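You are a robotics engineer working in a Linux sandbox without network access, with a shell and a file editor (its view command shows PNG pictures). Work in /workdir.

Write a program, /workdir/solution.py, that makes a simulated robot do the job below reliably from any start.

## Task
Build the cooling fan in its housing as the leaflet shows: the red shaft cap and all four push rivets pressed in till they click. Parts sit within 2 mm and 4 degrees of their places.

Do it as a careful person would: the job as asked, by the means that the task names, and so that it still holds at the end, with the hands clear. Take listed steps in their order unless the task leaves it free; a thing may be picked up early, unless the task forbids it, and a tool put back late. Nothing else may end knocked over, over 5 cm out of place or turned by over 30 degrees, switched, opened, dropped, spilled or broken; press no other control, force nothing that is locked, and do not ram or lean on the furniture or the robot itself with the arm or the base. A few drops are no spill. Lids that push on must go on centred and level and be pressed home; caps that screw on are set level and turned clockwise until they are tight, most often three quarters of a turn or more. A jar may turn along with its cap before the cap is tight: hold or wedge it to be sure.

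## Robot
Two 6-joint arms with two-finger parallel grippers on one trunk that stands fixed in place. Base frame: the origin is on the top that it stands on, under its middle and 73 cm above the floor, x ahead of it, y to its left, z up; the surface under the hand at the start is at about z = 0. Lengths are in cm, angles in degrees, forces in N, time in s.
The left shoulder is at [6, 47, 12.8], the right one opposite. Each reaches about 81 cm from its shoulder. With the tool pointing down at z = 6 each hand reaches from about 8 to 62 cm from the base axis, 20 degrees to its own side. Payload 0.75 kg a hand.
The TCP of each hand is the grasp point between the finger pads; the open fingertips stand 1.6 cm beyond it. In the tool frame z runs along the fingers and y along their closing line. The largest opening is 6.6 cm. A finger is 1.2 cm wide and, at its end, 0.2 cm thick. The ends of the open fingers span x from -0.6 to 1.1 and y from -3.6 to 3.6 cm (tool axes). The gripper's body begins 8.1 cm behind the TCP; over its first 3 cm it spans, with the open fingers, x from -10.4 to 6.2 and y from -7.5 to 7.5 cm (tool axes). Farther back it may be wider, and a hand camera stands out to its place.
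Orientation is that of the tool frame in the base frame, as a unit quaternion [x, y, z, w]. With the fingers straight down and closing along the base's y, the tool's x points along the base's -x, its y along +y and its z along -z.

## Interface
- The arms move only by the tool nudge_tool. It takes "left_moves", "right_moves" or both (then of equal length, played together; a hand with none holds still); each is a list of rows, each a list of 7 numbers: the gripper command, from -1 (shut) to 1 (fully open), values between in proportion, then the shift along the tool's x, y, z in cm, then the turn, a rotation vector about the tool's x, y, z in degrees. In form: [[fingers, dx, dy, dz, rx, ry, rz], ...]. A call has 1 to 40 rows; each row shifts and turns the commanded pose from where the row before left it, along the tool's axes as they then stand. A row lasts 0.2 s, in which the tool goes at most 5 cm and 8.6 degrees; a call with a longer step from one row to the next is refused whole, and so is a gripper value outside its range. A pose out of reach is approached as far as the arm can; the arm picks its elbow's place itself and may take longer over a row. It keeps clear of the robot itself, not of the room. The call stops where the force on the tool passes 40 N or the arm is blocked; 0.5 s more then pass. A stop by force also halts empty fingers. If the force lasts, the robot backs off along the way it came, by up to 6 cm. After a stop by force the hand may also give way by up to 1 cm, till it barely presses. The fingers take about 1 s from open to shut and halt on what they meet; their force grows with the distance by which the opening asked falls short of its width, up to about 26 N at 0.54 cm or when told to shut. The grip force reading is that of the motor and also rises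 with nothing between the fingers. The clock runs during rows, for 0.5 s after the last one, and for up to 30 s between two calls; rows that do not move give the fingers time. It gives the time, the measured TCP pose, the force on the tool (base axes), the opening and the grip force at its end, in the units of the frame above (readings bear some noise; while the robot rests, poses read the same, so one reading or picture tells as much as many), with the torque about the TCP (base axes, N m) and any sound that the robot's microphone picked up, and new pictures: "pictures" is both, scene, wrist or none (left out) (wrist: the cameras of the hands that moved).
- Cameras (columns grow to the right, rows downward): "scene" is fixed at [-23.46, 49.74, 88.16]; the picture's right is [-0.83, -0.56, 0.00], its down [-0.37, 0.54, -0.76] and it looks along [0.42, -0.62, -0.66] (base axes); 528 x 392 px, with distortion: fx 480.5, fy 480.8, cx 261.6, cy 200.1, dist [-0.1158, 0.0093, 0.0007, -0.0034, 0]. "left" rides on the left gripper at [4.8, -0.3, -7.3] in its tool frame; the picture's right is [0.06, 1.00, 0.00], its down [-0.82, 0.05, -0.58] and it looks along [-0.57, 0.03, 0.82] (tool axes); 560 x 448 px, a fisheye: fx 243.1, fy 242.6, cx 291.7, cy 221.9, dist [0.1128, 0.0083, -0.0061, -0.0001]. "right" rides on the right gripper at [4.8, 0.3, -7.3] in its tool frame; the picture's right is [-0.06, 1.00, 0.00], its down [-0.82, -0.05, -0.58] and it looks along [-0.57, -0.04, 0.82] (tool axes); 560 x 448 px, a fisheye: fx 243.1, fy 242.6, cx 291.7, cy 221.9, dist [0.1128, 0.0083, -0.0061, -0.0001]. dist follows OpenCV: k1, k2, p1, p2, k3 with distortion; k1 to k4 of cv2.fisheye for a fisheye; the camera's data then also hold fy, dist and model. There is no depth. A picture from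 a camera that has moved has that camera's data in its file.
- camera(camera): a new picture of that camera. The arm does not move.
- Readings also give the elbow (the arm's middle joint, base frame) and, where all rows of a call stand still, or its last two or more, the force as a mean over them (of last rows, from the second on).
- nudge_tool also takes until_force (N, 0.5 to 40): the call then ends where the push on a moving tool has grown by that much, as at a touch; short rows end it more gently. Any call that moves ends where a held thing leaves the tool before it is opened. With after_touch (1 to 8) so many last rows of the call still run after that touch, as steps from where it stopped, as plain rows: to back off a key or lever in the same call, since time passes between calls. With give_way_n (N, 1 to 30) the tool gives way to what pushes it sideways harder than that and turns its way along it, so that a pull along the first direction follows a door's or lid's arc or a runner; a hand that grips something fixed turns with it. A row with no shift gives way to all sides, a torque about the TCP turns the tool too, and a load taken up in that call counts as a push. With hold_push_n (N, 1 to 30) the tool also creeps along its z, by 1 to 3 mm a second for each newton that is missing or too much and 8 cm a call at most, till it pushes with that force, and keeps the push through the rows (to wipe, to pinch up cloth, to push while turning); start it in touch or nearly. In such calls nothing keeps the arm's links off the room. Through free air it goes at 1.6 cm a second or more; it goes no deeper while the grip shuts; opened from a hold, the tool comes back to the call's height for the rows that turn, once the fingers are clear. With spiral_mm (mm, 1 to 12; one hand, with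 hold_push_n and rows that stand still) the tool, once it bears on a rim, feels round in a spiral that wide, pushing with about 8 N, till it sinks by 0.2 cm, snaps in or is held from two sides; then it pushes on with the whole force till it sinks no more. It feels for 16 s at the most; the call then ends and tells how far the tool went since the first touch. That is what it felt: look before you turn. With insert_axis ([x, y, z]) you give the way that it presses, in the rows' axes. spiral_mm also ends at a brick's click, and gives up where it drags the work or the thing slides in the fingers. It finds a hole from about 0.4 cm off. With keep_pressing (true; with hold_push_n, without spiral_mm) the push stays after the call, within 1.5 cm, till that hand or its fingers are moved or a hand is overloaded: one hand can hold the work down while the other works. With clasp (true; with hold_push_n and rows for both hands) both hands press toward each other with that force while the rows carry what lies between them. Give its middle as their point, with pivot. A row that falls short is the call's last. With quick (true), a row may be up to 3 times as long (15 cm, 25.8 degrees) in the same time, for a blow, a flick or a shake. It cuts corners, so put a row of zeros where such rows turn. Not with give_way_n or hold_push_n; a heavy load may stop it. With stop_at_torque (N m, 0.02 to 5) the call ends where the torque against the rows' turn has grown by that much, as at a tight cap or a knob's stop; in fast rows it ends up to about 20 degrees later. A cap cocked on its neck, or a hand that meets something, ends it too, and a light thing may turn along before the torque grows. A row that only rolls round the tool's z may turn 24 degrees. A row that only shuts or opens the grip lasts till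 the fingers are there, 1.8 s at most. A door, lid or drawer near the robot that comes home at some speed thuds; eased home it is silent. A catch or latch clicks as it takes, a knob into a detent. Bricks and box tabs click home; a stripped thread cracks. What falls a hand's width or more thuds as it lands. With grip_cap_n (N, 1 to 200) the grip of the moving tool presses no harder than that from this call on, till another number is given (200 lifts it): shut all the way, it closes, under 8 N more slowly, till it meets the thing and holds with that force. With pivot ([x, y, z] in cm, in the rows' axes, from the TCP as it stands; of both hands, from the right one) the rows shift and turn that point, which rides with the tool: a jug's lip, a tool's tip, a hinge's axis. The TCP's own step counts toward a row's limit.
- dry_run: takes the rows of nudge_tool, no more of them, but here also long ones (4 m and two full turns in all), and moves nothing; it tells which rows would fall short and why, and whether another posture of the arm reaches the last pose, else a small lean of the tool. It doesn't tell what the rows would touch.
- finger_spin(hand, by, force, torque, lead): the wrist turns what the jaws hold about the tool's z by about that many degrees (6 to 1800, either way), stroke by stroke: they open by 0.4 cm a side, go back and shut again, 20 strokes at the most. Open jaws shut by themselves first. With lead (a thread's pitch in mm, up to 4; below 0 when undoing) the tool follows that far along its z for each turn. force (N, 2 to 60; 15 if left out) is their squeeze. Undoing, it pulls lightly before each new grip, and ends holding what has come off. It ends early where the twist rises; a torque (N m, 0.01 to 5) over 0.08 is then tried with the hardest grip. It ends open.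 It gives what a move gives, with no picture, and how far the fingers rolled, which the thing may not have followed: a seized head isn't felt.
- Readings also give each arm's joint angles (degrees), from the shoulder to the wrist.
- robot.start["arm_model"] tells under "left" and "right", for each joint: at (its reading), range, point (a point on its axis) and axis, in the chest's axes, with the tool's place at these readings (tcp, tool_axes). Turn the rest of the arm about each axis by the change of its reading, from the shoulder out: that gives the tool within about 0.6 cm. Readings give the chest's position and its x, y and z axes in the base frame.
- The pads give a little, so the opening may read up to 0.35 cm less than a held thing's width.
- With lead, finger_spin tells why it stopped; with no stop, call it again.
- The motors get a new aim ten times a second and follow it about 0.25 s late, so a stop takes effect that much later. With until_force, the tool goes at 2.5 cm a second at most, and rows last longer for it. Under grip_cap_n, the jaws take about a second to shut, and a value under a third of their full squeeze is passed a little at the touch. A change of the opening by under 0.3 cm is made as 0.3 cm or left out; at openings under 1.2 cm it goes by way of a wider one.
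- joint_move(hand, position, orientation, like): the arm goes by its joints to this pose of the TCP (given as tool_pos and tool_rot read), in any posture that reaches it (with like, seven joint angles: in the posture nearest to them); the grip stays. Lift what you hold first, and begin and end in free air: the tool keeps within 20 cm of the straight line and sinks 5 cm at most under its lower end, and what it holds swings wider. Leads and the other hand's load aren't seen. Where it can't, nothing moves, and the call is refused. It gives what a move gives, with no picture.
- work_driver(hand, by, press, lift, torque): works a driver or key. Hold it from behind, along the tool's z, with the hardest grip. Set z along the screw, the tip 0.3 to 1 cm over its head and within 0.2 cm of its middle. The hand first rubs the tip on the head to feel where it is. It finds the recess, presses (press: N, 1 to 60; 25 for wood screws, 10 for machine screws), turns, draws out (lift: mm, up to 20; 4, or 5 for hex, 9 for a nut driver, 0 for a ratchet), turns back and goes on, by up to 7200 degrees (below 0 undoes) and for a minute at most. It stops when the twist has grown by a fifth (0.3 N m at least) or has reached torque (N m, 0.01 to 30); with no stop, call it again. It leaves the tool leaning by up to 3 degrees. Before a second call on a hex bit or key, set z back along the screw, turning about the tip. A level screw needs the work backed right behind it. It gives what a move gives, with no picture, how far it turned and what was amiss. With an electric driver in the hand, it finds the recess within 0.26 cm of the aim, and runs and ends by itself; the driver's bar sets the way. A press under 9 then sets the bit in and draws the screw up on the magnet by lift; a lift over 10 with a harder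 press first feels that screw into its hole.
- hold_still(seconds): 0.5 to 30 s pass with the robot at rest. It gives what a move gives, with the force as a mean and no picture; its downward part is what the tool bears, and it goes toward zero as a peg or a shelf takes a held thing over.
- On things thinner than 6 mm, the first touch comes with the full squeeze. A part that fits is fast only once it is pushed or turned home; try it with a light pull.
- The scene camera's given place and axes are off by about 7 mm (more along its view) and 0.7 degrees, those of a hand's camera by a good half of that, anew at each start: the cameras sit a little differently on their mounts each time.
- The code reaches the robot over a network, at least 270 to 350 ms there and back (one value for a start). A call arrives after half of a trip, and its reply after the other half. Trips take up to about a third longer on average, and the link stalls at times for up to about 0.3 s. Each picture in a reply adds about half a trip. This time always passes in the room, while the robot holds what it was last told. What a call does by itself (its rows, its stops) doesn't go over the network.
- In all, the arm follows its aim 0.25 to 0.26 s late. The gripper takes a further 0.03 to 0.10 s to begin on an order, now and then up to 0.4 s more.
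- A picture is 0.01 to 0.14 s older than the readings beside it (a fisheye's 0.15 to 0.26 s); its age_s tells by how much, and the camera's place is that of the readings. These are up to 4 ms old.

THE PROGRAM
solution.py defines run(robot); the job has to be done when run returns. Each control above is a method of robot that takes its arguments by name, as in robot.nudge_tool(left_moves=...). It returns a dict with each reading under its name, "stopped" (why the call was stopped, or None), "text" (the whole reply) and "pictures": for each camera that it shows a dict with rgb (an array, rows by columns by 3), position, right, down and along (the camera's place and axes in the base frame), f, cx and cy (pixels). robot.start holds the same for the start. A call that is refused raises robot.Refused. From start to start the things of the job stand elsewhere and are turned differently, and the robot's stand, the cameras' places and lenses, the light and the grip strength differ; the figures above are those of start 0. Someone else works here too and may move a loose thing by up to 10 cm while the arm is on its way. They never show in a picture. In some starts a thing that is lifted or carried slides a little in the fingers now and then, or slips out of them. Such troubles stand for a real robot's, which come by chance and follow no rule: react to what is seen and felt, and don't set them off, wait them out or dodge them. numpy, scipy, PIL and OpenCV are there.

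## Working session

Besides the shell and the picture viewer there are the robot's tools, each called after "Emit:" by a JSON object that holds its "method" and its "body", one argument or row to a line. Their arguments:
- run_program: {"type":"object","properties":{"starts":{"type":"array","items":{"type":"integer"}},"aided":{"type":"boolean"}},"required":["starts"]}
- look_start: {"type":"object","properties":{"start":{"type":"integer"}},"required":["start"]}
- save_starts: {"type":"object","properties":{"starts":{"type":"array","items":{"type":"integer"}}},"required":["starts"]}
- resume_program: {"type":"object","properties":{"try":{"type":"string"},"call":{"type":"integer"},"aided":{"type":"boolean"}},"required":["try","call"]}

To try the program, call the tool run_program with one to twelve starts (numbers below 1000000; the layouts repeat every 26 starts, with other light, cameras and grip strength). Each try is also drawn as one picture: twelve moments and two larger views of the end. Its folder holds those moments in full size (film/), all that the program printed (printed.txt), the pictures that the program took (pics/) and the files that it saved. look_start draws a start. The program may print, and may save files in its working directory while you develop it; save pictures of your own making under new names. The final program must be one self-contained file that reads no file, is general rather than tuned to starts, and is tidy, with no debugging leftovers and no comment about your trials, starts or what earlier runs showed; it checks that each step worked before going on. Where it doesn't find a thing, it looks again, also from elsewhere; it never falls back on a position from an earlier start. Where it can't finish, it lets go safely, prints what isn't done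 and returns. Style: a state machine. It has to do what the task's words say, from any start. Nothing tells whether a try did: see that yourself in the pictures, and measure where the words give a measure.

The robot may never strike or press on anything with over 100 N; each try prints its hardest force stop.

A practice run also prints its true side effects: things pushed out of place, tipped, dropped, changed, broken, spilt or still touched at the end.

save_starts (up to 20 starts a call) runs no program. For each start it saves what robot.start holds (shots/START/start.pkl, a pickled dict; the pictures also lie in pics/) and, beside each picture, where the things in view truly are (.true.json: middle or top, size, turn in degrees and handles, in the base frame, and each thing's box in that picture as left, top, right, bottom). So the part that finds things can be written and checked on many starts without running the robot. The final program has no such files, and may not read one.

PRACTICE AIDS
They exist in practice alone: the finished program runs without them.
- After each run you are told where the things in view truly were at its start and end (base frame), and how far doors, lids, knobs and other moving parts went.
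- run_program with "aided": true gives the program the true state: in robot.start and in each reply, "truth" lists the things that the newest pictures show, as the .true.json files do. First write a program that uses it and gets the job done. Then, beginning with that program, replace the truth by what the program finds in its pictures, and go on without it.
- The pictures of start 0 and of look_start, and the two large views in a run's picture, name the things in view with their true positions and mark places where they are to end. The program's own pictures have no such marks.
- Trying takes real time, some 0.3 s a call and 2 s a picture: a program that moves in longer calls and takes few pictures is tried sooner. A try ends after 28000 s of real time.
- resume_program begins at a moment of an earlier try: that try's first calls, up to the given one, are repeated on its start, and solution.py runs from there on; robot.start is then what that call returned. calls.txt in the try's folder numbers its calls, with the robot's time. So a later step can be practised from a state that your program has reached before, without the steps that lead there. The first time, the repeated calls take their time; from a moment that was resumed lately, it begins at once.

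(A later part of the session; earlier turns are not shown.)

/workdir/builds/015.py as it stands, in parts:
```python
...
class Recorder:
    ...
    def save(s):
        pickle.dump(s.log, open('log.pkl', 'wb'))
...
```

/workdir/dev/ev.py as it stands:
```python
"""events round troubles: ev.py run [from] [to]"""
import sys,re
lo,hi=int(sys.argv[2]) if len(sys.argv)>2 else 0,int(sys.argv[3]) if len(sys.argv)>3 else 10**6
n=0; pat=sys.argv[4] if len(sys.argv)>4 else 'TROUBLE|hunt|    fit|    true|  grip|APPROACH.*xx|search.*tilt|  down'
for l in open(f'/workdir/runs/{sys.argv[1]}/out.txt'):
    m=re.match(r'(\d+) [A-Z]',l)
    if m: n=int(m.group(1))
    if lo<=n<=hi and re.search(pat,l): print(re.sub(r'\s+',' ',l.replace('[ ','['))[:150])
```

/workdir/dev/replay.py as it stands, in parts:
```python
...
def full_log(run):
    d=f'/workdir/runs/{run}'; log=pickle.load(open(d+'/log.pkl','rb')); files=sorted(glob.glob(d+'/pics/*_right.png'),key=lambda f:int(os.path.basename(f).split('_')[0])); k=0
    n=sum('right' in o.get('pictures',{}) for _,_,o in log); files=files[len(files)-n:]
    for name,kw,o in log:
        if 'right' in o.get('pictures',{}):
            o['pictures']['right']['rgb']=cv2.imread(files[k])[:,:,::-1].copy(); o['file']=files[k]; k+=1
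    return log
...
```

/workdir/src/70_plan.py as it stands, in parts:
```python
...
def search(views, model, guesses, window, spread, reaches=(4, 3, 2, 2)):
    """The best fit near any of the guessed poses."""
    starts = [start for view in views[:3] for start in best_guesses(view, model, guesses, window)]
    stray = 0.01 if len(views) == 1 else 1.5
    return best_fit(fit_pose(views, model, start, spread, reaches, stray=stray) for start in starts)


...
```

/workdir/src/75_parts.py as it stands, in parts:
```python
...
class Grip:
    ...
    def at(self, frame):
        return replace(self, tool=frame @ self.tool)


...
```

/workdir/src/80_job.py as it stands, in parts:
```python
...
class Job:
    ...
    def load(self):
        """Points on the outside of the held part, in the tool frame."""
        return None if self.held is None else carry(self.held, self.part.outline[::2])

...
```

```bash
cd /workdir && python - <<'E'
import glob,re,numpy as np
M=[]
for f in sorted(glob.glob('runs/02[0-3]*/out.txt')):
    for l in open(f):
        if l.startswith('  go'):
            m=re.search(r'miss \[(.*)\]',l)
            v=np.array(m.group(1).split(),float); M.append((np.linalg.norm(v),f[5:-8],l.strip()[:100]))
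M.sort(reverse=True)
print(len(M),np.percentile([m[0] for m in M],[50,90,99]))
for m in M[:12]: print('%.2f'%m[0],*m[1:])
E
python dev/ev.py 023_start6 235 345 . | cut -c1-130 | head -90
```

```text
1087 [0.21424285 0.42057084 0.6118557 ]
2.57 023_start73 go 334 [75. 32. 85. 21. 68. 49.] cost 1.49/1.49 miss [-1.02 -0.4  -2.33]
2.54 023_start73 go 331 [75. 41. 72. 23. 84. 48.] cost 1.92/1.92 miss [-1.57 -0.36 -1.97]
2.23 023_start73 go 349 [ 22.   8. 127.  31.  43.  56.] cost 0.68/0.68 miss [-0.78 -0.73 -1.96]
0.95 021_start38 go 288 [59. 56. 37.  6. 57. -4.] cost 7.67/7.67 miss [-0.34  0.41  0.79]
0.92 020_start0 go 299 [ 58.  47.  40.  -0.  92. 146.] cost 0.54/0.54 miss [ 0.28 -0.26  0.84]
0.71 020_start9 go 200 [55. 40. 52.  0. 80. 10.] cost 0.42/0.42 miss [-0.49  0.05  0.51]
0.71 022_start60 go 133 [ 23.  -8. 131.  -0.  64.   1.] cost 0.50/0.50 miss [0.55 0.34 0.29]
0.71 022_start64 go 81 [54. 38. 55.  2. 87. 24.] cost 0.24/0.24 miss [-0.29  0.08  0.64]
0.67 020_start13 go 604 [11.  5. 83.  1. 92.  6.] cost 0.00/0.00 miss [-0.09  0.62 -0.24]
0.67 021_start41 go 114 [ 53.  36.  59.   1.  78. -16.] cost 0.17/0.17 miss [-0.21 -0.07  0.63]
0.62 022_start68 go 160 [49. 33. 64.  5. 83. 73.] cost -0.69/-0.69 miss [-0.5   0.19  0.31]
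0.61 022_start64 go 118 [47. 37. 62. 19. 81. 89.] cost 0.35/0.35 miss [-0.09 -0.29  0.53]
240 CHOOSE push rivet t=430 
240 APPROACH push rivet t=430 
 go 243 [26. 14. 106. 2. 62. -57.] cost 0.10/0.10 miss [0.05 0.21 0.26] 
 search 244 rivet_edges 66 0.94 at [41.26 -30.41 0.73] tilt 90 d [-0. -0.01 0.02] flat 
244 APPROACH push rivet t=435 
 go 246 [50. 29. 102. -47. 83. 137.] cost 0.00/0.00 miss [-0.08 -0.05 0.18] 
246 GRASP push rivet t=444 
 settled 1 [0.03 -0.03 -0.01] [0.09 0.06 -0.23] 
 settled 1 [0.01 -0.03 -0.08] [-0.34 0.03 -0.24] 
 grip 251 1.2 28.1 
 T push rivet 40.4 -30.1 3.6 -155.0 90 [2.9, 4.4] 
252 CARRY push rivet t=452 
 HEARD 254 CARRY thud 
 !! TROUBLE 254 stopped in row 20 (right hand): the held thing left the tool; the comm | width 0.0 | ['heard: thud', 'stopped in r
 T push rivet 49.2 -26.1 1.1 102.0 180 [0.0, 2.1] 
254 RECOVER push rivet t=458 
 grip 255 0.0 22.2 
256 SEEK push rivet t=460 
 fan True (array([37.03, -5.34]), 7) 
 hunt 279 lead [-0.81 -10.83] cpu 11 
 fit 70 0.56 [-5.97 -1.44 5.15] tilt 127 
 fit 152 0.50 [-4.9 -4.22 4.12] tilt 81 
 true 
279 CHOOSE push rivet t=522 
279 APPROACH push rivet t=522 
 go 282 [66. 7. 118. 2. 58. 35.] cost 0.21/0.21 miss [-0.04 0.2 0.07] 
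 search 283 rivet_edges 62 0.91 at [19.17 -16.23 0.71] tilt 90 d [-0.02 0.09 0.06] flat 
283 APPROACH push rivet t=543 
 go 285 [66. 7. 118. 2. 58. 34.] cost 0.02/0.02 miss [-0.04 0.02 0.04] 
285 GRASP push rivet t=545 
 settled 3 [0.08 -0.03 -0.08] [-0.44 0.4 -0.49] 
 settled 1 [-0.04 0.03 0.04] [0.08 0. 0.03] 
 grip 292 1.35 27.5 
 T push rivet 18.0 -16.1 3.7 -57.0 90 [3.1, 4.4] 
293 SET_DOWN push rivet t=556 
 go 295 [41. 9. 118. 2. 56. 97.] cost 0.51/0.51 miss [-0.02 0.05 -0.09] 
 lower 296 0.40 [0.02 0. 0.43] [1.1, 0.0, 1.8] 
 lower 297 0.10 [-0.08 0. 0.03] [0.4, 0.3, 2.5] 
 lower 298 -0.10 [-0.04 -0.01 -0.07] [-2.9, -2.8, 3.3] 
 T push rivet 30.4 -23.3 0.7 -129.0 90 [-0.1, 1.4] 
300 CHOOSE push rivet t=570 
300 APPROACH push rivet t=570 
 go 303 [41. 7. 117. 2. 58. 97.] cost 0.12/0.12 miss [0.05 0.08 0.07] 
 search 304 rivet_edges 60 0.88 at [31.57 -23.85 0.62] tilt 90 d [-0.04 -0.13 0.04] flat 
304 APPROACH push rivet t=574 
 go 307 [ 17. 28. 106. 45. 87. -143.] cost 0.00/0.00 miss [0.02 0.14 -0.01] 
307 GRASP push rivet t=586 
 settled 1 [-0.06 -0.04 0.02] [0.4 -0.36 -0.04] 
 settled 3 [0.1 0.03 0.09] [-0.06 -0.14 -0.25] 
 grip 314 1.17 27.9 
 T push rivet 30.4 -23.3 3.6 -130.0 90 [2.8, 4.4] 
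315 CARRY push rivet t=597 
 go 317 [ 62. 33. 76. -32. 53. -114.] cost 1.02/1.02 miss [-0.11 -0.06 -0.09] 
 T push rivet 40.2 1.0 7.2 -153.0 0 [6.2, 8.3] 
317 ALIGN push rivet t=605 
 held 318 ['20 0.83'] [0.05 -0.02 0.04 0. -0. 0. ] w 1.17 
 fit_fan 318 68 0.93 [0.03 -0.12 -0.04 0.07 0.11 -0.17] 
 settled 3 [-0.04 -0.04 -0.06] [-0.19 -0.14 0.13] 
 held 322 ['20 0.83'] [-0. -0. -0. 0. -0. 0.] w 1.17 
 fit_fan 322 70 0.91 [-0.02 0.02 -0.04 0.07 0.14 -0. ] 
 settled 4 [0.02 -0.04 0.08] [-0.61 -0.07 -0.13] 
 T push rivet 40.4 0.8 5.4 -153.0 0 [4.4, 6.5] 
326 INSERT push rivet t=616 
 lower 327 1.10 [-0.04 -0.01 0.99] [0.4, 1.2, 2.1] 
 lower 328 0.80 [-0. 0.02 0.91] [-2.1, -6.2, 0.5] 
 lower 329 0.50 [0.09 0.09 0.63] [1.0, 0.8, 2.5] 
 lower 330 0.20 [0.08 0.14 0.37] [1.1, 1.4, 2.4] 
 lower 331 -0.10 [0.09 0.15 0.22] [1.4, 2.1, 4.6] 
 T push rivet 40.4 1.0 4.1 -152.0 1 [3.0, 5.2] 
331 PRESS push rivet t=623 
 bear 3 [0.09 0.14 0.21] [2.4, 3.2, 8.6] 
 bear 6 [0.05 0.14 0.22] [5.1, 5.2, 10.8] 
 bear 9 [-0.01 0.12 0.23] [3.3, 3.4, 14.8] 
 bear 12 [-0.09 0.08 0.23] [4.5, 2.8, 18.0] 
 bear 15 [-0.14 0.08 0.23] [5.2, 2.7, 21.9] 
 bear 19 [-0.23 0.07 0.23] [7.2, 4.1, 24.8] 
 bear 23 [-0.31 0.07 0.22] [9.0, 6.0, 31.2] 
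 bear 27 [-0.33 0.03 0.2 ] [8.6, 5.7, 32.9] 
 T fan housing 35.6 -5.1 2.1 98.0 0 [0.0, 4.2] 
 T fan rotor 35.7 -5.1 2.2 -50.0 0 [1.0, 3.4] 
 T finger guard 35.6 -5.1 4.9 -82.0 0 [3.5, 6.2] 
 T shaft cap 35.6 -5.1 4.0 -180.0 0 [3.5, 4.6] 
 T push rivet 40.1 0.8 4.1 -157.0 5 [2.9, 5.2] 
339 RELEASE push rivet t=637 
 opened 340 [-0.3 0.03 -0. ] [-0.39 0.31 0.01] [7.0, 5.5, 34.9] 
 T fan housing 35.2 -5.6 2.1 98.0 0 [0.0, 4.2] 
 T fan rotor 35.2 -5.6 2.2 -49.0 0 [1.0, 3.4] 
 T finger guard 35.1 -5.7 4.9 -82.0 0 [3.5, 6.2] 
 T shaft cap 35.2 -5.6 4.0 -180.0 0 [3.5, 4.6] 
 T push rivet 39.6 0.3 4.1 -162.0 0 [3.0, 5.1] 
```

```bash
cd /workdir && python - <<'E'
import glob,re,numpy as np,collections
c=collections.defaultdict(list); no=[]
for f in sorted(glob.glob('runs/01[5-9]*/out.txt')+glob.glob('runs/02[0-3]*/out.txt')):
    cur='';part='';last=None;got=False
    for l in open(f):
        m=re.match(r'(\d+) ([A-Z_]+) (.*) t=',l)
        if m:
            if cur in('PRESS','PUSH_HOME') and not got and last: no.append((f[5:-8],m.group(1),cur,part,last))
            cur,part=m.group(2),m.group(3);got=False;last=None
        if l.startswith('  bear'):
            last=re.sub(r'\s+',' ',l.strip())[:70]
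            if 'snap' in l:
                got=True; F=eval(re.search(r'\[[^\]]*,[^\]]*\]',l).group(0)); c[(cur,part)].append(float(l.split()[1]))
for k,v in c.items(): print(k,sorted(collections.Counter(v).items()))
for n in no: print(*n)
E
python dev/ev.py 023_start6 341 700 '^\d+ [A-Z]|TROUBLE|hunt|  fit|  true|  go|search|grip|bear|HEARD|T push|fan T|found|slide' | cut -c1-120 | awk 'NR<=110'
```

```text
('PRESS', 'shaft cap') [(6.0, 9), (9.0, 26), (12.0, 6), (15.0, 1), (19.0, 1)]
('PRESS', 'push rivet') [(3.0, 2), (6.0, 54), (9.0, 57), (12.0, 25), (15.0, 10), (19.0, 3)]
('PUSH_HOME', 'shaft cap') [(25.0, 1)]
('PUSH_HOME', 'push rivet') [(0.0, 1), (12.0, 2), (16.0, 4)]
019_start3 671 PRESS push rivet bear 0 [ 0.02 -0.13 -0.12] [1.8, 3.8, 0.9]
019_start3 693 PUSH_HOME push rivet bear 0 [41.94 -1.39 5.28] [1.6, 1.1, 7.3]
019_start3 768 PRESS push rivet bear 0 [ 0.02 0.01 -0.08] [-2.8, -4.8, 0.2]
019_start3 848 PRESS push rivet bear 0 [ 0. -0.27 -0.07] [-2.7, -6.8, 1.4]
019_start3 873 PUSH_HOME push rivet bear 0 [42.21 -2.25 4.93] [8.8, 11.5, -0.4]
019_start3 956 PRESS push rivet bear 0 [0.01 0.01 0.03] [-2.4, -4.5, -0.3]
019_start3 980 PUSH_HOME push rivet bear 0 [41.94 -2.29 4.19] [-5.9, -6.8, -1.8]
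019_start3 1056 PRESS push rivet bear 0 [ 0.07 -0.1 -0.15] [0.4, 0.3, 1.1]
020_start9 430 PUSH_HOME push rivet bear 0 [33.89 4.45 5.1 ] [-2.2, -5.7, -2.1]
023_start6 339 PRESS push rivet bear 27 [-0.33 0.03 0.2 ] [8.6, 5.7, 32.9]
023_start6 451 PRESS push rivet bear 19 [ 0.08 -0.18 -0.03] [0.5, 10.3, 34.5]
341 CHECK push rivet t=641 
 fit_fan 342 56 0.60 [-0.6 -0.76 0.07 0.18 0.01 1.23] 
 search 342 head_edges 17 0.81 at [40.88 -0.23 4.25] d [-0.03 0.05 0.11 -0.01 0.02 0. ] 
342 PUSH_HOME push rivet t=642 
 grip 343 0.0 21.9 
 go 345 [ 55. 45. 44. -3. 87. -138.] cost 1.49/1.49 miss [0.01 -0.07 0.56] 
 bear 4 [40.85 -0.28 5.13] [-1.8, -3.9, 7.1] 
 bear 8 [40.8 -0.3 5.09] [1.4, 0.7, 12.8] 
 HEARD 353 PUSH_HOME snap 
 bear 12 [40.85 -0.31 5.02] [1.6, 1.7, 16.8] heard: snap 
355 CHECK push rivet t=662 
 fit_fan 356 99 0.76 [-0.06 -0.05 -0.02 -0.08 0.05 -0.22] 
 search 356 head_edges 21 0.88 at [40.9 -0.32 4.17] d [0.03 0.02 0.16 0.13 0. -0. ] 
356 CHOOSE push rivet t=663 
356 APPROACH push rivet t=663 
 go 359 [71. 6. 120. 12. 50. -50.] cost 0.52/0.52 miss [-0.11 0.04 0. ] 
 search 360 rivet_edges 39 0.70 at [15.47 -11.84 0.67] tilt 90 d [-0.02 0.1 0.05] flat 
360 APPROACH push rivet t=671 
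 go 362 [ 54. 4. 148. 112. 41. -147.] cost 0.00/0.00 miss [0.03 -0.02 -0.18] 
362 GRASP push rivet t=676 
 grip 371 1.17 28.0 
 T push rivet 14.6 -11.5 3.7 -36.0 90 [3.0, 4.3] 
372 CARRY push rivet t=689 
 go 374 [ 72. 19. 98. -37. 47. -106.] cost 0.54/0.54 miss [0.24 -0. 0.06] 
 T push rivet 29.3 -1.5 7.3 -157.0 0 [6.2, 8.3] 
374 ALIGN push rivet t=697 
 fit_fan 375 156 0.78 [-0.01 0.07 -0.03 -0.11 -0.05 -0.09] 
 fit_fan 382 159 0.79 [-0. 0.05 -0.03 -0.01 0.04 0. ] 
 T push rivet 29.2 -1.3 5.4 -157.0 0 [4.3, 6.4] 
384 INSERT push rivet t=710 
 T push rivet 29.3 -1.2 4.1 -157.0 0 [3.0, 5.1] 
389 PRESS push rivet t=716 
 bear 3 [0.09 0.14 0.26] [-0.9, -0.6, 10.6] 
 bear 6 [0.04 0.11 0.26] [1.6, 2.2, 11.6] 
 HEARD 392 PRESS snap 
 bear 9 [-0.06 0.07 0.16] [2.6, 4.1, 13.9] heard: snap 
 T push rivet 29.2 -1.3 4.0 -158.0 2 [2.9, 5.0] 
392 RELEASE push rivet t=722 
 T push rivet 29.1 -1.4 4.0 -157.0 0 [2.9, 5.0] 
394 CHECK push rivet t=725 
 fit_fan 395 178 0.79 [-0.04 -0.12 -0.04 -0.11 -0. 1.38] 
 search 395 head_edges 20 0.83 at [30.35 -1.85 4.2 ] d [0.04 0.03 0.2 0.03 0.09 -0. ] 
395 CHOOSE push rivet t=726 
395 APPROACH push rivet t=726 
 go 399 [49. 47. 50. 1. 73. 39.] cost 2.22/2.22 miss [-0.02 -0.04 0.19] 
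 search 400 rivet_edges 51 0.88 at [45.7 -1.76 0.81] tilt 90 d [-0.05 -0.01 0.13] flat 
400 APPROACH push rivet t=740 
 go 402 [49. 47. 51. 1. 72. 41.] cost 1.82/1.82 miss [0.1 -0.18 -0.07] 
402 GRASP push rivet t=742 
 grip 407 1.38 28.0 
 T push rivet 44.7 -1.4 3.4 50.0 90 [2.7, 4.1] 
408 SET_DOWN push rivet t=751 
 go 410 [24. 13. 111. 1. 46. 41.] cost 0.61/0.61 miss [-0.03 0.01 -0.15] 
 T push rivet 43.5 -30.0 0.7 31.0 90 [-0.1, 1.4] 
415 CHOOSE push rivet t=763 
415 APPROACH push rivet t=763 
 go 418 [24. 19. 100. 2. 64. 70.] cost 0.15/0.15 miss [-0.08 -0.03 -0.01] 
 search 419 rivet_edges 53 0.95 at [44.37 -30.38 0.67] tilt 90 d [0.18 0.02 0.11] flat 
419 APPROACH push rivet t=768 
 go 421 [47. 31. 99. -50. 81. 133.] cost 0.00/0.00 miss [0.01 0.02 0.19] 
421 GRASP push rivet t=774 
 grip 427 1.17 27.9 
 T push rivet 43.6 -29.8 3.9 26.0 90 [3.1, 4.6] 
428 CARRY push rivet t=783 
 go 430 [30. 33. 75. 39. 78. 79.] cost 0.35/0.35 miss [0.03 -0.14 0.08] 
 T push rivet 41.1 -10.1 7.5 -53.0 0 [6.5, 8.6] 
430 ALIGN push rivet t=789 
 fit_fan 431 202 0.81 [-0.03 -0.04 -0.14 0.05 0.09 0.12] 
 fit_fan 438 169 0.82 [0.01 0. -0.14 0.04 0.06 0.04] 
 T push rivet 41.2 -10.2 5.4 -54.0 0 [4.4, 6.5] 
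439 INSERT push rivet t=801 
 T push rivet 41.2 -10.1 4.1 -54.0 1 [3.0, 5.1] 
444 PRESS push rivet t=807 
 bear 3 [-0.01 -0.04 0.08] [-0.1, 1.9, 9.5] 
 bear 6 [-0. -0.04 0.02] [-1.3, 2.9, 14.0] 
 bear 9 [0.01 -0.1 0.01] [-1.4, 4.7, 17.6] 
 bear 12 [0.03 -0.12 0. ] [-3.3, 4.3, 24.3] 
 bear 15 [0.06 -0.16 -0.02] [0.2, 8.0, 28.4] 
 bear 19 [0.08 -0.18 -0.03] [0.5, 10.3, 34.5] 
 !! TROUBLE 451 stopped in row 5 (right hand): the force on the tool passed its limit | width 1.17 | ['stops so far: 1, 
 T push rivet 41.2 -10.2 4.1 -48.0 3 [3.0, 5.2] 
451 RECOVER push rivet t=820 
 grip 452 1.17 27.7 
 T push rivet 41.6 -10.0 7.2 -48.0 5 [6.1, 8.3] 
454 SET_DOWN push rivet t=823 
 go 456 [47. 31. 99. -50. 81. 133.] cost 0.68/0.68 miss [0.01 -0.01 0.04] 
 T push rivet 43.3 -29.7 0.7 30.0 90 [-0.1, 1.4] 
461 CHOOSE push rivet t=837 
461 APPROACH push rivet t=837 
 go 464 [24. 19. 99. 2. 64. 70.] cost 0.28/0.28 miss [0.06 0.03 -0.07] 
 search 465 rivet_edges 56 0.98 at [44.12 -30.11 0.68] tilt 90 d [-0.18 0.21 0.04] flat 
465 APPROACH push rivet t=844 
 go 467 [48. 32. 99. -50. 81. 134.] cost 0.00/0.00 miss [0.06 0.08 -0.21] 
467 GRASP push rivet t=849 
 grip 472 1.17 28.5 
 T push rivet 43.3 -29.7 3.4 28.0 90 [2.6, 4.2] 
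473 CARRY push rivet t=857 
 go 475 [30. 33. 74. 39. 79. 80.] cost 0.35/0.35 miss [0.03 0.13 0.09] 
 T push rivet 41.1 -9.9 7.5 -41.0 3 [6.4, 8.6] 
475 ALIGN push rivet t=864 
 fit_fan 476 206 0.82 [0.15 -0.06 -0.14 0.02 0.09 -0.81] 
 fit_fan 481 171 0.80 [0.02 0.01 -0.15 0.04 0.09 -0.04] 
 T push rivet 41.3 -10.3 5.4 -43.0 3 [4.3, 6.5] 
486 INSERT push rivet t=877 
 T push rivet 41.2 -10.2 4.1 -42.0 3 [3.0, 5.2] 
491 PRESS push rivet t=884 
 bear 3 [-0.03 0.05 0.2 ] [-1.2, 0.5, 11.0] stops so far: 1, the hardest at 43 N 
 HEARD 493 PRESS snap 
 bear 6 [-0.03 -0.05 0.02] [-1.4, 3.1, 13.9] heard: snap stops so far: 1, the hardest at 43 N 
 T push rivet 39.8 0.1 4.0 -163.0 0 [2.9, 5.0] 
```

```bash
cd /workdir && python dev/ev.py 023_start6 494 900 '^\d+ [A-Z]|TROUBLE|hunt|  fit |  true|  go|search|grip|HEARD|T push|T fan h|fan T|found|slide|boards' | cut -c1-140 | awk 'NR<=100'; cat runs/023_start6/printed.txt | uniq -c | head -30
```

```text
495 CHECK push rivet t=890 
 search 496 head_edges 18 0.75 at [42.31 -11. 4.04] d [-0.05 0.03 0.16 -0.02 0.01 0. ] 
496 CHOOSE push rivet t=892 
496 APPROACH push rivet t=892 
 slide None cost 6.5 
 go 499 [62. 22. 86. -7. 69. -31.] cost 6.53/6.53 miss [-0.03 -0.27 -0.04] 
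 search 500 rivet_edges 29 0.45 at [31.92 -7.91 5.4 ] tilt 127 d [0.82 -0.78 -0.02] 
500 CHOOSE push rivet t=903 
500 SURVEY push rivet t=903 
 fan True (array([36.53, -6.48]), 7) 
525 REVISIT push rivet t=942 
 fan True (array([36.54, -6.36]), 7) 
538 MAP push rivet t=976 
 found rotor [] 
 found finger guard [] 
 found shaft cap [] 
 found push rivet ['50.1 -26.9 51/90 0.65'] 
 boards ['60.2 29.3', '57.3 -28.7'] boxes ['41.7 49.8 2.6 5.5', '37.0 31.9 11.2 7.8', '37.0 31.9 10.2 6.8', '36.4 9.1 10.5 6.4', '36.4 9.1 9
538 CHOOSE push rivet t=976 
538 APPROACH push rivet t=976 
 go 541 [31. 22. 96. -18. 50. 39.] cost 4.15/4.15 miss [0.25 0.31 -0.2 ] 
 search 542 rivet_edges 56 0.88 at [50. -26.7 1.04] tilt 180 d [-0.36 -0.2 0.39] flat 
542 APPROACH push rivet t=988 
 go 544 [34. 16. 115. -56. 28. 83.] cost 2.52/2.52 miss [-0.02 -0.19 -0.02] 
 search 545 rivet_edges 47 0.69 at [49.87 -26.7 1.02] tilt 180 d [-0.13 0.01 0. ] flat 
545 APPROACH push rivet t=993 
 go 547 [34. 16. 115. -56. 29. 85.] cost 2.08/2.08 miss [-0.02 0.03 0.03] 
547 GRASP push rivet t=996 
 grip 557 0.0 22.1 
 !! TROUBLE 558 the fingers have missed their hold | width 2.4 | ['stops so far: 1, the hardest at 43 N'] 
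 T push rivet 49.7 -26.0 1.1 101.0 180 [0.0, 2.1] 
558 RECOVER push rivet t=1010 
561 SEEK push rivet t=1016 
 hunt 586 lead [13.33 -20.34] cpu 7 
 true [14.25 -20.21 1.1 ] 180 
586 CHOOSE push rivet t=1091 
586 SEEK push rivet t=1091 
 fan True (array([36.58, -6.38]), 6) 
 hunt 609 lead [-0.03 0.02] cpu 20 
 fit 252 0.89 [5.74 -4.65 4.69] tilt 3 fitted 
 fit 255 0.85 [4.55 5.74 4.69] tilt 1 fitted 
 fit 216 0.77 [-5.83 4.59 4.69] tilt 2 fitted 
 fit 170 0.48 [2.8 5.63 4.16] tilt 65 
 true [-5.75 4.66 4. ] 0 [4.66 5.75 4. ] 0 [5.75 -4.66 4. ] 0 
609 CHOOSE push rivet t=1162 
609 SEEK push rivet t=1162 
 fan True (array([36.49, -6.46]), 7) 
 hunt 632 lead [-3.64 7.21] cpu 18 
 fit 266 0.93 [-5.79 4.73 4.85] tilt 1 fitted 
 fit 255 0.87 [4.59 5.85 4.78] tilt 1 fitted 
 fit 79 0.77 [5.8 -4.48 4.8 ] tilt 2 fitted 
 fit 106 0.52 [5.31 17.37 6.02] tilt 129 
 true [-5.76 4.65 4. ] 0 [4.65 5.76 4. ] 0 [5.76 -4.65 4. ] 0 
632 CHOOSE push rivet t=1243 
632 SEEK push rivet t=1243 
 hunt 653 lead [-36.34 12.01] cpu 4 
 true 
653 CHOOSE push rivet t=1295 
653 SURVEY push rivet t=1295 
 fan True (array([36.51, -6.44]), 7) 
677 REVISIT push rivet t=1336 
 fan True (array([36.55, -6.39]), 7) 
692 MAP push rivet t=1384 
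 found rotor [] 
 found finger guard [] 
 found shaft cap [] 
 found push rivet [] 
 boards ['60.2 29.3', '57.3 -28.7'] boxes ['42.1 50.0 2.4 5.5', '37.4 32.0 11.1 7.8', '37.4 32.0 10.1 6.8', '36.4 9.2 6.5 10.6', '36.4 9.2 5
692 CHOOSE push rivet t=1384 
692 SEEK push rivet t=1384 
 hunt 714 lead [13.32 -20.3 ] cpu 6 
 fit 275 0.71 [14.08 -20.23 0.53] tilt 180 
 true [14.23 -20.22 1.1 ] 180 
714 CHOOSE push rivet t=1445 
714 APPROACH push rivet t=1445 
 slide None cost 7.7 
 go 717 [38. 18. 117. -85. 35. 110.] cost 7.72/7.72 miss [0.11 0.46 0.04] 
 search 718 rivet_edges 51 0.72 at [50.38 -26.48 0.98] tilt 180 d [-0.25 0.14 0.01] flat 
718 APPROACH push rivet t=1462 
 slide None cost 5.4 
 go 720 [39. 18. 117. -83. 36. 109.] cost 5.45/5.45 miss [0.02 -0.02 -0.11] 
720 GRASP push rivet t=1464 
 grip 727 0.0 22.0 
 !! TROUBLE 728 the fingers have missed their hold | width 2.4 | ['stops so far: 1, the hardest at 43 N'] 
 T push rivet 50.1 -26.0 1.1 102.0 180 [0.0, 2.1] 
728 RECOVER push rivet t=1475 
731 SEEK push rivet t=1482 
 hunt 755 lead [13.83 -20.09] cpu 8 
 true [14.63 -20.22 1.1 ] 180 
755 CHOOSE push rivet t=1546 
755 SEEK push rivet t=1546 
 fan True (array([36.52, -6.42]), 7) 
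 hunt 778 lead [0.03 0.03] cpu 20 
 fit 261 0.90 [5.76 -4.59 4.72] tilt 3 fitted 
 fit 212 0.89 [4.6 5.79 4.79] tilt 2 fitted 
 fit 220 0.79 [-5.77 4.63 4.7 ] tilt 3 fitted 
 fit 160 0.52 [5.94 -2.78 4.18] tilt 24 
 true [-5.76 4.65 4. ] 0 [4.65 5.76 4. ] 0 [5.76 -4.65 4. ] 0 
778 CHOOSE push rivet t=1617 
778 SEEK push rivet t=1617 
      1 CARRY: stopped in row 20 (right hand): the held thing left the tool; the commanded pose is now the measured one
      1 CHECK: the push rivet is not home
      1 PRESS: stopped in row 5 (right hand): the force on the tool passed its limit at 43 N (the readings are from after the stop); the commanded pose is now the measured one
      2 GRASP: the fingers have missed their hold
      2 APPROACH: there is no room to take the push rivet
      1 SEEK: there is no clear way to go
      8 SURVEY: there is no clear way to go
      1 FINISH: there is no clear way to go
      1 Not done: 1 of the 4 push rivets.
```

```bash
cd /workdir && python dev/ev.py 023_start6 540 560 . | cut -c1-150; python dev/ev.py 023_start6 714 730 . | cut -c1-150;  python dev/ev.py 023_start6 778 1200 '^\d+ [A-Z]|TROUBLE|hunt|  go|dry' | uniq | cut -c1-150 | head -40; ls runs/023_start6/pics | tr '\n' ' ' | cut -c1-1500; cat dev/at.py dev/rp.py
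```

```text
542 APPROACH push rivet t=988 
 go 544 [34. 16. 115. -56. 28. 83.] cost 2.52/2.52 miss [-0.02 -0.19 -0.02] 
 search 545 rivet_edges 47 0.69 at [49.87 -26.7 1.02] tilt 180 d [-0.13 0.01 0. ] flat 
545 APPROACH push rivet t=993 
 go 547 [34. 16. 115. -56. 29. 85.] cost 2.08/2.08 miss [-0.02 0.03 0.03] 
547 GRASP push rivet t=996 
 settled 3 [-0.02 -0.01 0. ] [0.16 0.07 -0.1 ] 
 settled 3 [0.21 0.1 0.17] [0.32 -0.49 0.25] 
 grip 557 0.0 22.1 
 !! TROUBLE 558 the fingers have missed their hold | width 2.4 | ['stops so far: 1, the hardest at 43 N'] 
 T push rivet 49.7 -26.0 1.1 101.0 180 [0.0, 2.1] 
558 RECOVER push rivet t=1010 
714 CHOOSE push rivet t=1445 
714 APPROACH push rivet t=1445 
 slide None cost 7.7 
 go 717 [38. 18. 117. -85. 35. 110.] cost 7.72/7.72 miss [0.11 0.46 0.04] 
 search 718 rivet_edges 51 0.72 at [50.38 -26.48 0.98] tilt 180 d [-0.25 0.14 0.01] flat 
718 APPROACH push rivet t=1462 
 slide None cost 5.4 
 go 720 [39. 18. 117. -83. 36. 109.] cost 5.45/5.45 miss [0.02 -0.02 -0.11] 
720 GRASP push rivet t=1464 
 settled 1 [-0. 0.06 -0.1 ] [0. 0.17 0.12] 
 settled 3 [0.01 -0.01 0.04] [0.13 -0.28 -0.19] 
 grip 727 0.0 22.0 
 !! TROUBLE 728 the fingers have missed their hold | width 2.4 | ['stops so far: 1, the hardest at 43 N'] 
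 T push rivet 50.1 -26.0 1.1 102.0 180 [0.0, 2.1] 
 T cooling fan leaflet 60.3 -28.1 13.3 -90.0 0 [0.0, 26.5] 
728 RECOVER push rivet t=1475 
778 CHOOSE push rivet t=1617 
778 SEEK push rivet t=1617 
 hunt 803 lead [6.98 8.97] cpu 20 
803 CHOOSE push rivet t=1717 
803 APPROACH push rivet t=1717 
 go 806 [65. 45. 57. -35. 40. 52.] cost 9.01/9.01 miss [0.14 0.07 -0.1 ] 
807 CHOOSE push rivet t=1748 
807 SEEK push rivet t=1748 
 hunt 829 lead [-6.52 27.27] cpu 21 
829 CHOOSE push rivet t=1781 
829 APPROACH push rivet t=1781 
829 CHOOSE push rivet t=1781 
829 SURVEY push rivet t=1781 
853 REVISIT push rivet t=1840 
868 MAP push rivet t=1888 
868 CHOOSE push rivet t=1888 
868 SEEK push rivet t=1888 
 hunt 892 lead [13.82 -20.08] cpu 7 
892 CHOOSE push rivet t=1961 
892 SEEK push rivet t=1961 
 hunt 915 lead [0. 0.03] cpu 20 
915 CHOOSE push rivet t=2038 
915 SEEK push rivet t=2038 
 hunt 936 lead [-40.91 3.88] cpu 3 
936 CHOOSE push rivet t=2091 
936 SEEK push rivet t=2091 
 dry_run: right hand would fall short: row 3, 4, 5 (row 3: the arm would meet the robot's body; short by 0.5 cm and 0.0 degrees; no clear posture reac
 dry_run: right hand would fall short: row 3, 4 (row 3: the arm would meet the robot's body; short by 1.7 cm and 0.0 degrees; no clear posture reaches
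 dry_run: right hand would fall short: row 20, 21 (row 20: the arm would meet the robot's body; short by 0.7 cm and 0.0 degrees; no clear posture reac
 dry_run: right hand would fall short: row 26 (row 26: the arm would meet the robot's body; short by 2.7 cm and 0.0 degrees; no clear posture reaches 
 dry_run: right hand would fall short: row 17 (row 17: the arm would meet the robot's body; short by 0.7 cm and 0.0 degrees; no clear posture reaches 
 dry_run: right hand would fall short: row 21 (row 21: the arm would meet the robot's body; short by 0.8 cm and 0.0 degrees; no clear posture reaches 
 dry_run: right hand would fall short: row 2, 3, 4 (row 2: the arm would meet the robot's body; short by 0.3 cm and 1.0 degrees; no clear posture reac
 dry_run: right hand would fall short: row 5, 6, 7, 8 (row 5: the arm would meet the robot's body; short by 0.4 cm and 2.0 degrees; no clear posture r
 dry_run: right hand would fall short: row 6, 7, 8 (row 6: the arm would meet the robot's body; short by 0.8 cm and 4.0 degrees; no clear posture reac
 dry_run: right hand would fall short: row 13 (row 13: the arm would meet the robot's body; short by 0.8 cm and 1.0 degrees; no clear posture reaches 
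 dry_run: right hand would fall short: row 13 (row 13: the arm would meet the robot's body; short by 0.7 cm and 0.0 degrees; no clear posture reaches 
 dry_run: right hand would fall short: row 3, 4 (row 3: the arm would meet the robot's body; short by 1.2 cm and 0.0 degrees; no clear posture reaches
 dry_run: right hand would fall short: row 3, 4 (row 3: the arm would meet the robot's body; short by 0.4 cm and 0.0 degrees; no clear posture reaches
 dry_run: right hand would fall short: row 5, 6, 7 (row 5: the arm would meet the robot's body; short by 1.1 cm and 5.0 degrees; no clear posture reac
000_left.json 000_left.png 000_right.json 000_right.png 000_scene.json 000_scene.png 007_right.json 007_right.png 009_right.json 009_right.png 012_right.json 012_right.png 014_right.json 014_right.png 018_right.json 018_right.png 022_right.json 022_right.png 026_right.json 026_right.png 030_right.json 030_right.png 033_right.json 033_right.png 037_right.json 037_right.png 041_right.json 041_right.png 044_right.json 044_right.png 049_right.json 049_right.png 053_right.json 053_right.png 058_right.json 058_right.png 062_right.json 062_right.png 065_right.json 065_right.png 069_right.json 069_right.png 073_right.json 073_right.png 076_right.json 076_right.png 080_right.json 080_right.png 084_right.json 084_right.png 088_right.json 088_right.png 092_right.json 092_right.png 098_right.json 098_right.png 1001_right.json 1001_right.png 1004_right.json 1004_right.png 1007_right.json 1007_right.png 1010_right.json 1010_right.png 1015_right.json 1015_right.png 1022_right.json 1022_right.png 1035_right.json 1035_right.png 103_right.json 103_right.png 1046_right.json 1046_right.png 1060_right.json 1060_right.png 1063_right.json 1063_right.png 1066_right.json 1066_right.png 1069_right.json 1069_right.png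 1072_right.json 1072_right.png 1075_right.json 1075_right.png 1078_right.json 1078_right.png 1081_right.json 1081_right.png 1084_right.json 1084_right.png 1087_right.json 1087_right.png 108_right.json 108_right.png 1090_right.json 1090_right.png 1094_right.json 1094_right.png 1098_right.j
"""pictures of a run with the calibration of that run"""
exec(open('/workdir/dev/lib.py').read())
import rp
def cal_of(run):
    fn=f'/workdir/runs/{run}/cal2.pkl'
    if not os.path.exists(fn):
        n=max(int(l.split()[0]) for l in open(f'/workdir/runs/{run}/out.txt') if ' CHOOSE rotor' in l)
        j,r=rp.job_at(run,n); c=j.calibration; pickle.dump((c.given_mount,c.mount,c.offsets,j.fan),open(fn,'wb'))
    g,m,o,fan=pickle.load(open(fn,'rb')); c=Calibration(ARM,g); c.mount=m; c.offsets=o; return c,fan
_L={}
def view_at(run,call):
    if run not in _L: _L.clear(); _L[run]=full_log(run)
    o=_L[run][call][2]; return cal_of(run)[0].place(View(o['pictures']['right'],o['right_grip_width']))
def sights(run):
    import re
    for l in open(f'/workdir/runs/{run}/out.txt'):
        m=re.match(r'  search (\d+) rivet_edges (\d+) ([\d.]+) at \[(.*?)\] tilt (\d+)',l)
        if m: yield int(m[1]),float(m[3]),np.array(m[4].split(),float),int(m[5])
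"""replay a run with the solution it used up to a call; gives the Job"""
import sys,os; sys.path.insert(0,'/workdir/dev')
os.environ.setdefault('OMP_NUM_THREADS','1'); os.environ.setdefault('OPENBLAS_NUM_THREADS','1')
from replay import *
def job_at(run,until,src=None):
    code=open(src or f'/workdir/runs/{run}/solution.py').read().split('# ---- development only')[0]
    import types; m=types.ModuleType('sol'); sys.modules['sol']=m; exec(compile(code,'sol','exec'),m.__dict__); m.print=lambda *a:None
    r=Replay(run,until); j=m.Job(r)
    try: j.run()
    except End: pass
    return j,r
```

```bash
cd /workdir && python - <<'E'
from PIL import Image
import numpy as np
ims=[Image.open(f'runs/023_start6/pics/{n}_right.png').convert('RGB') for n in (542,545,718)]
W=Image.new('RGB',(560*3,448))
for i,im in enumerate(ims): W.paste(im,(560*i,0))
W.save('pics/a.png')
E
python - <<'E'
import pickle
L=pickle.load(open('/workdir/runs/023_start6/log.pkl','rb'))
for i,(n,k,o) in enumerate(L):
    if i>1005 and n!='dry_run' or i in range(547,559): print(i,n,o.get('right_tool_pos'),o.get('right_joint angles'),o.get('right_ft_force'),o.get('right_grip_width')) if i<1112 and (i<600 or i>1085) else None
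print(len(L)); print([ (i,n) for i,(n,k,o) in enumerate(L) if n!='dry_run'][-12:])
for i in (-1,-2,-30,-60): print(L[i][2]['text'][:400])
E
grep -n "TROUBLE" runs/023_start6/out.txt | cut -c1-80
```

```text
547 nudge_tool [48.76, -27.45, 5.0] [34.5, 15.8, 0.0, 114.8, -55.7, 29.3, 84.7] [-2.3, -1.4, -1.3] 2.55
548 nudge_tool [48.78, -27.43, 5.02] [34.5, 15.8, 0.0, 114.8, -55.7, 29.3, 84.7] [-2.0, -1.8, -0.2] 2.55
549 nudge_tool [48.99, -27.4, 3.52] [34.4, 18.0, 0.0, 115.0, -60.0, 28.1, 89.5] [0.8, 0.2, 2.5] 2.55
550 nudge_tool [48.9, -27.37, 3.58] [34.4, 17.8, 0.0, 115.3, -60.2, 27.7, 89.9] [3.1, 2.7, -3.7] 2.55
551 nudge_tool [48.84, -27.53, 3.44] [34.4, 17.9, 0.0, 115.6, -60.7, 27.8, 90.7] [-1.6, -0.7, 1.3] 2.55
552 nudge_tool [48.9, -27.44, 2.74] [34.5, 19.0, 0.0, 115.7, -63.0, 27.2, 92.7] [0.8, 0.6, 3.0] 2.55
553 nudge_tool [48.89, -27.57, 2.48] [34.5, 19.3, 0.0, 115.8, -63.9, 27.3, 93.8] [0.4, 0.9, 3.2] 2.55
554 nudge_tool [48.94, -27.43, 2.09] [34.5, 19.9, 0.0, 116.2, -66.3, 26.6, 96.5] [0.8, 0.0, 1.8] 2.55
555 nudge_tool [48.93, -27.72, 2.16] [34.2, 19.6, 0.0, 116.4, -66.7, 26.6, 96.5] [3.6, 1.6, -2.9] 2.55
556 nudge_tool [49.15, -27.46, 2.27] [34.3, 19.8, 0.0, 116.0, -66.6, 26.5, 96.7] [-3.5, -2.5, 1.8] 2.55
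557 nudge_tool [49.15, -27.41, 2.25] [34.4, 19.9, 0.0, 115.7, -66.1, 26.8, 96.7] [-3.1, -2.6, 1.6] 0.0
558 nudge_tool [49.16, -27.43, 2.25] [34.5, 19.9, 0.0, 115.7, -66.0, 26.9, 96.4] [-3.6, -3.0, 0.9] 2.4
1086 nudge_tool [33.64, -21.47, 23.57] [41.7, 5.1, 0.0, 82.2, 1.9, 95.4, 1.0] [4.8, 3.7, 2.1] 6.54
1088 nudge_tool [42.48, -39.95, 23.66] [10.0, 4.1, 0.0, 83.4, 1.7, 95.1, 1.1] [4.1, 1.5, 2.3] 6.54
1089 nudge_tool [42.47, -39.95, 23.66] [10.0, 4.1, 0.0, 83.4, 1.7, 95.1, 1.1] [3.8, 0.9, 1.2] 6.54
1091 nudge_tool [48.05, -26.7, 23.62] [25.0, 12.9, 0.0, 72.5, 1.7, 82.2, 1.3] [-2.2, -0.9, -1.1] 6.54
1092 nudge_tool [48.06, -26.7, 23.62] [25.0, 12.9, 0.0, 72.5, 1.7, 82.2, 1.3] [-3.0, -1.3, -1.0] 6.54
1094 nudge_tool [35.64, -10.6, 23.49] [50.0, 13.2, 0.0, 72.4, 1.9, 81.8, 1.1] [1.4, 1.0, -0.1] 6.54
1095 nudge_tool [35.64, -10.6, 23.49] [50.0, 13.2, 0.0, 72.4, 1.9, 81.7, 1.1] [0.9, 1.5, 0.8] 6.54
1097 nudge_tool [19.85, -2.32, 23.74] [72.0, 13.0, 0.0, 72.1, 1.9, 82.4, 1.2] [-1.2, -5.8, -2.7] 6.54
1098 nudge_tool [19.85, -2.31, 23.76] [72.0, 13.0, 0.0, 72.1, 1.9, 82.4, 1.2] [-0.9, -6.1, -2.5] 6.54
1100 nudge_tool [36.33, -5.72, 13.45] [52.9, 34.7, 0.0, 56.6, 1.9, 90.9, -0.7] [-4.5, -5.4, -1.5] 6.54
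1101 nudge_tool [36.33, -5.71, 13.45] [52.9, 34.7, 0.0, 56.5, 1.9, 90.9, -0.7] [-3.5, -4.7, -2.0] 6.54
1103 nudge_tool [33.51, -13.22, 10.35] [41.4, 4.6, 0.0, 116.4, 37.0, 36.3, 122.0] [0.7, 0.7, 1.8] 6.54
1104 nudge_tool [33.5, -13.24, 10.33] [41.4, 4.6, 0.0, 116.4, 37.0, 36.3, 122.0] [1.5, 0.8, 2.5] 6.54
1106 nudge_tool [32.37, -11.22, 15.59] [53.7, 2.4, 0.0, 104.9, -0.3, 47.3, -18.3] [-1.1, -2.0, -1.1] 6.54
1107 nudge_tool [30.27, -11.19, 10.19] [63.2, 3.6, 0.0, 117.2, -29.7, 33.7, -128.0] [-1.1, 2.5, 2.5] 6.54
1108 nudge_tool [30.27, -11.21, 10.17] [63.2, 3.6, 0.0, 117.2, -29.7, 33.7, -128.0] [0.1, 0.9, 2.2] 6.54
1110 nudge_tool [31.38, -8.7, 13.22] [67.7, 10.0, 0.0, 102.2, -34.1, 52.9, 63.2] [-1.5, -4.3, -0.5] 6.54
1111 nudge_tool [31.46, -8.74, 11.78] [67.7, 11.4, 0.0, 103.3, -35.4, 51.3, 74.9] [0.6, 1.4, 2.8] 6.54
1479
[(1467, 'nudge_tool'), (1468, 'joint_move'), (1469, 'nudge_tool'), (1470, 'joint_move'), (1471, 'nudge_tool'), (1472, 'joint_move'), (1473, 'nudge_tool'), (1474, 'joint_move'), (1475, 'nudge_tool'), (1476, 'joint_move'), (1477, 'nudge_tool'), (1478, 'joint_move')]
t: 3439.2
left_tool_pos: [34.99, 39.98, 25.46]
left_tool_rot: [0.001, 1.0, 0.003, -0.01]
left_ft_force: [0.3, 0.8, -0.3]
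left_ft_torque: [-0.01, -0.02, 0.01]
left_grip_width: 6.6
left_grasp_force: 0.0
left_joint angles: [13.6, -10.6, 0.0, 96.7, -0.1, 95.2, 13.4]
left_elbow: [6.31, 46.88, 43.39]
right_tool_pos: [20.3, -47.04, 12.84]
right_tool_rot: [0.866, -0.486, -0.101, -0.051]
right_ft_force: [-
t: 3438.1
left_tool_pos: [34.99, 39.98, 25.46]
left_tool_rot: [0.001, 1.0, 0.003, -0.01]
left_ft_force: [0.3, -0.7, 0.0]
left_mean force: [0.23, 0.08, -0.31]
left_ft_torque: [-0.03, -0.02, 0.02]
left_grip_width: 6.6
left_grasp_force: 0.1
left_joint angles: [13.6, -10.6, 0.0, 96.7, -0.1, 95.2, 13.4]
left_elbow: [6.31, 46.88, 43.39]
right_tool_pos: [20.27, -47.03, 12.86]
right_tool_rot: [0.866, -0.4
right hand would fall short: row 4 (row 4: the arm would meet the robot's body; short by 1.1 cm and 0.0 degrees; no clear posture reaches the last pose from here)
t: 3326.6
left_tool_pos: [34.99, 39.98, 25.46]
left_tool_rot: [0.001, 1.0, 0.003, -0.01]
left_ft_force: [0.3, 0.2, 1.1]
left_ft_torque: [-0.03, -0.01, -0.03]
left_grip_width: 6.6
left_grasp_force: 0.0
left_joint angles: [13.6, -10.6, 0.0, 96.7, -0.1, 95.2, 13.4]
left_elbow: [6.31, 46.88, 43.39]
right_tool_pos: [42.17, 4.72, 12.01]
right_tool_rot: [0.702, 0.646, 0.194, -0.227]
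right_ft_force: [-6.1
185:  !! TROUBLE 254 stopped in row 20 (right hand): the held thing left the too
371:  !! TROUBLE 451 stopped in row 5 (right hand): the force on the tool passed
456:  !! TROUBLE 558 the fingers have missed their hold | width 2.4 | ['stops so
512:  !! TROUBLE 728 the fingers have missed their hold | width 2.4 | ['stops so
758:  !! TROUBLE 1460 there is no clear way to go | width 6.54 | ['stops so far:
761:  !! TROUBLE 1462 there is no clear way to go | width 6.54 | ['stops so far:
764:  !! TROUBLE 1464 there is no clear way to go | width 6.54 | ['stops so far:
767:  !! TROUBLE 1466 there is no clear way to go | width 6.54 | ['stops so far:
770:  !! TROUBLE 1468 there is no clear way to go | width 6.54 | ['stops so far:
773:  !! TROUBLE 1470 there is no clear way to go | width 6.54 | ['stops so far:
776:  !! TROUBLE 1472 there is no clear way to go | width 6.54 | ['stops so far:
779:  !! TROUBLE 1474 there is no clear way to go | width 6.54 | ['stops so far:
782:  !! TROUBLE 1476 there is no clear way to go | width 6.54 | ['stops so far:Traceback (most recent call last):
  File "<stdin>", line 3, in <module>
    fp = builtins.open(filename, "rb")
FileNotFoundError: [Errno 2] No such file or directory: 'runs/023_start6/pics/542_right.png'
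```

View /workdir/pics/a.png

```text
The path /workdir/pics/a.png does not exist. Please provide a valid path.
```

```bash
cd /workdir && cat dev/lib.py | head -40; python - <<'E'
exec(open('/workdir/dev/at.py').read())
from PIL import Image
L=full_log('023_start6')
W=Image.new('RGB',(560*3,448))
for i,n in enumerate((542,545,718)):
    W.paste(Image.fromarray(L[n][2]['pictures']['right']['rgb']),(560*i,0))
W.save('/workdir/pics/a.png')
for i in range(1440,1462):
    n,k,o=L[i]; print(i,n,o.get('right_tool_pos'),o.get('right_joint angles'),o['text'][:120] if n=='dry_run' else '')
E
```

```text
import glob,pickle,os,json,time,sys
os.environ.setdefault('OMP_NUM_THREADS','1'); os.environ.setdefault('OPENBLAS_NUM_THREADS','1')
exec(''.join(open(f).read() for f in sorted(glob.glob('/workdir/src/[0-8]*.py'))))
np.set_printoptions(precision=2,suppress=True,linewidth=170)
def rpose(o,h='right'): return pose(Rotation.from_quat(o[h+'_tool_rot']).as_matrix(),o[h+'_tool_pos'])
def load(run):
    log=pickle.load(open(f'/workdir/runs/{run}/log.pkl','rb')); out=[]; last=None
    for n,k,o in log:
        if 'right_tool_pos' in o: last=o
        if 'right' in o.get('pictures',{}):
            c=View(o['pictures']['right'],last['right_grip_width']); c.rd=last; out.append(c)
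    return out,log
def overlay(view,model,where,camera=None,sc=2,half=None,gamma=.75,txt=''):
    local=inverse(view.camera if camera is None else camera)@where; E=moved(model(view,inverse(local)[:3,3]),local); at,n,ok=traced(view,E,view.hidden)
    miss,con=edge_offsets(view,E,at,n,2)
    im=cv2.resize((255*np.clip(view.rgb[:,:,::-1]/255.,0,1)**gamma).astype(np.uint8),None,fx=sc,fy=sc,interpolation=cv2.INTER_CUBIC)
    for u,o,m,c in zip(at,ok,miss,con):
        x,y=np.round((u+.5)*sc-1).astype(int)
        if 0<=x<im.shape[1] and 0<=y<im.shape[0]: im[y:y+2,x:x+2]=(0,255,255) if not o else (0,255,0) if abs(m)<.8 and c>.0125 else (0,0,255)
    if half:
        c=(at.min(0)+at.max(0))/2*sc; h=int(half*sc); im=np.pad(im,((h,h),(h,h),(0,0))); x,y=np.clip(c.astype(int),0,np.array(im.shape[1::-1])-2*h); im=im[y:y+2*h,x:x+2*h].copy()
    cv2.putText(im,txt,(3,12),0,.45,(0,255,255),1)
    return im
def sheet(ims,cols,fn='/tmp/a.png'):
    h=max(i.shape[0] for i in ims);w=max(i.shape[1] for i in ims)
    ims=[np.pad(i,((0,h-i.shape[0]),(0,w-i.shape[1]),(0,0))) for i in ims]
    while len(ims)%cols: ims.append(np.zeros_like(ims[0]))
    cv2.imwrite(fn,np.vstack([np.hstack(ims[i:i+cols]) for i in range(0,len(ims),cols)]))
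ARM=Arm([6,-47,12.8])
def cal0():
    g,m,o=pickle.load(open('/workdir/dev/cal_006_start0.pkl','rb')); c=Calibration(ARM,g); c.mount=m; c.offsets=o; return c
def byname(run,cal):
    views,_=load(run); names=sorted(f[-13:-10] for f in glob.glob(f'/workdir/runs/{run}/pics/*_right.png'))
    return {n:cal.place(v) for n,v in zip(names,views)}
def shapefit(views,make,p0,where,sd,spread=(1,1,.05,.1,.1,5),reaches=(5,4,3,2,2,2),own=(.04,.04,.04,.1,.1,.1),signs=True):
    """joint fit of shape parameters p, a common pose and small per-view corrections"""
    p=np.array(p0,float); n=len(p); x=np.r_[p,np.zeros(6+6*len(views))]
    def local(x,i): return inverse(views[i].camera)@displaced(displaced(where,x[n:n+6]),x[n+6+6*i:n+12+6*i])
    for reach in reaches:
        data=[]
1440 nudge_tool [19.9, -50.91, 12.6] [16.3, -20.9, 0.0, 139.2, -22.5, 90.9, -39.1] 
1441 dry_run None None right hand would fall short: row 7, 8 (row 7: the arm would meet the robot's body; short by 1.3 cm and 5.0 degrees; no c
1442 dry_run None None right hand would fall short: row 8 (row 8: the arm would meet the robot's body; short by 1.1 cm and 0.0 degrees; no clea
1443 dry_run None None right hand would fall short: row 11 (row 11: the arm would meet the robot's body; short by 1.2 cm and 0.0 degrees; no cl
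1444 dry_run None None right hand would fall short: row 15 (row 15: the arm would meet the robot's body; short by 0.9 cm and 0.0 degrees; no cl
1445 dry_run None None every row is in reach
1446 nudge_tool [15.21, -46.92, 12.8] [9.2, -38.5, 0.0, 144.2, -4.0, 91.1, -22.1] 
1447 nudge_tool [15.2, -46.92, 12.78] [9.2, -38.5, 0.0, 144.2, -4.0, 91.1, -22.1] 
1448 dry_run None None right hand would fall short: row 3, 4 (row 3: the arm would meet the robot's body; short by 0.8 cm and 0.0 degrees; no c
1449 dry_run None None right hand would fall short: row 4 (row 4: the arm would meet the robot's body; short by 1.1 cm and 0.0 degrees; no clea
1450 dry_run None None every row is in reach
1451 nudge_tool [20.41, -46.33, 12.61] [14.1, -11.6, 0.0, 131.3, -8.3, 96.6, -15.1] 
1452 nudge_tool [20.39, -46.34, 12.6] [14.1, -11.6, 0.0, 131.4, -8.3, 96.5, -15.1] 
1453 dry_run None None right hand would fall short: row 6, 7 (row 6: the arm would meet the robot's body; short by 0.8 cm and 2.0 degrees; no c
1454 dry_run None None right hand would fall short: row 7 (row 7: the arm would meet the robot's body; short by 1.2 cm and 0.0 degrees; no clea
1455 dry_run None None every row is in reach
1456 nudge_tool [19.35, -47.16, 12.93] [5.1, -48.9, 0.0, 147.1, -4.0, 75.3, 34.7] 
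1457 nudge_tool [19.34, -47.16, 12.92] [5.1, -48.9, 0.0, 147.1, -4.0, 75.3, 34.7] 
1458 dry_run None None every row is in reach
1459 nudge_tool [19.61, -46.86, 12.98] [-12.5, -35.0, 0.0, 141.1, 8.9, 83.4, -135.9] 
1460 nudge_tool [19.62, -46.87, 12.99] [-12.5, -35.0, 0.0, 141.1, 8.9, 83.4, -135.9] 
1461 nudge_tool [19.63, -46.87, 13.01] [-12.5, -35.0, 0.0, 141.1, 8.9, 83.4, -135.9] 
```

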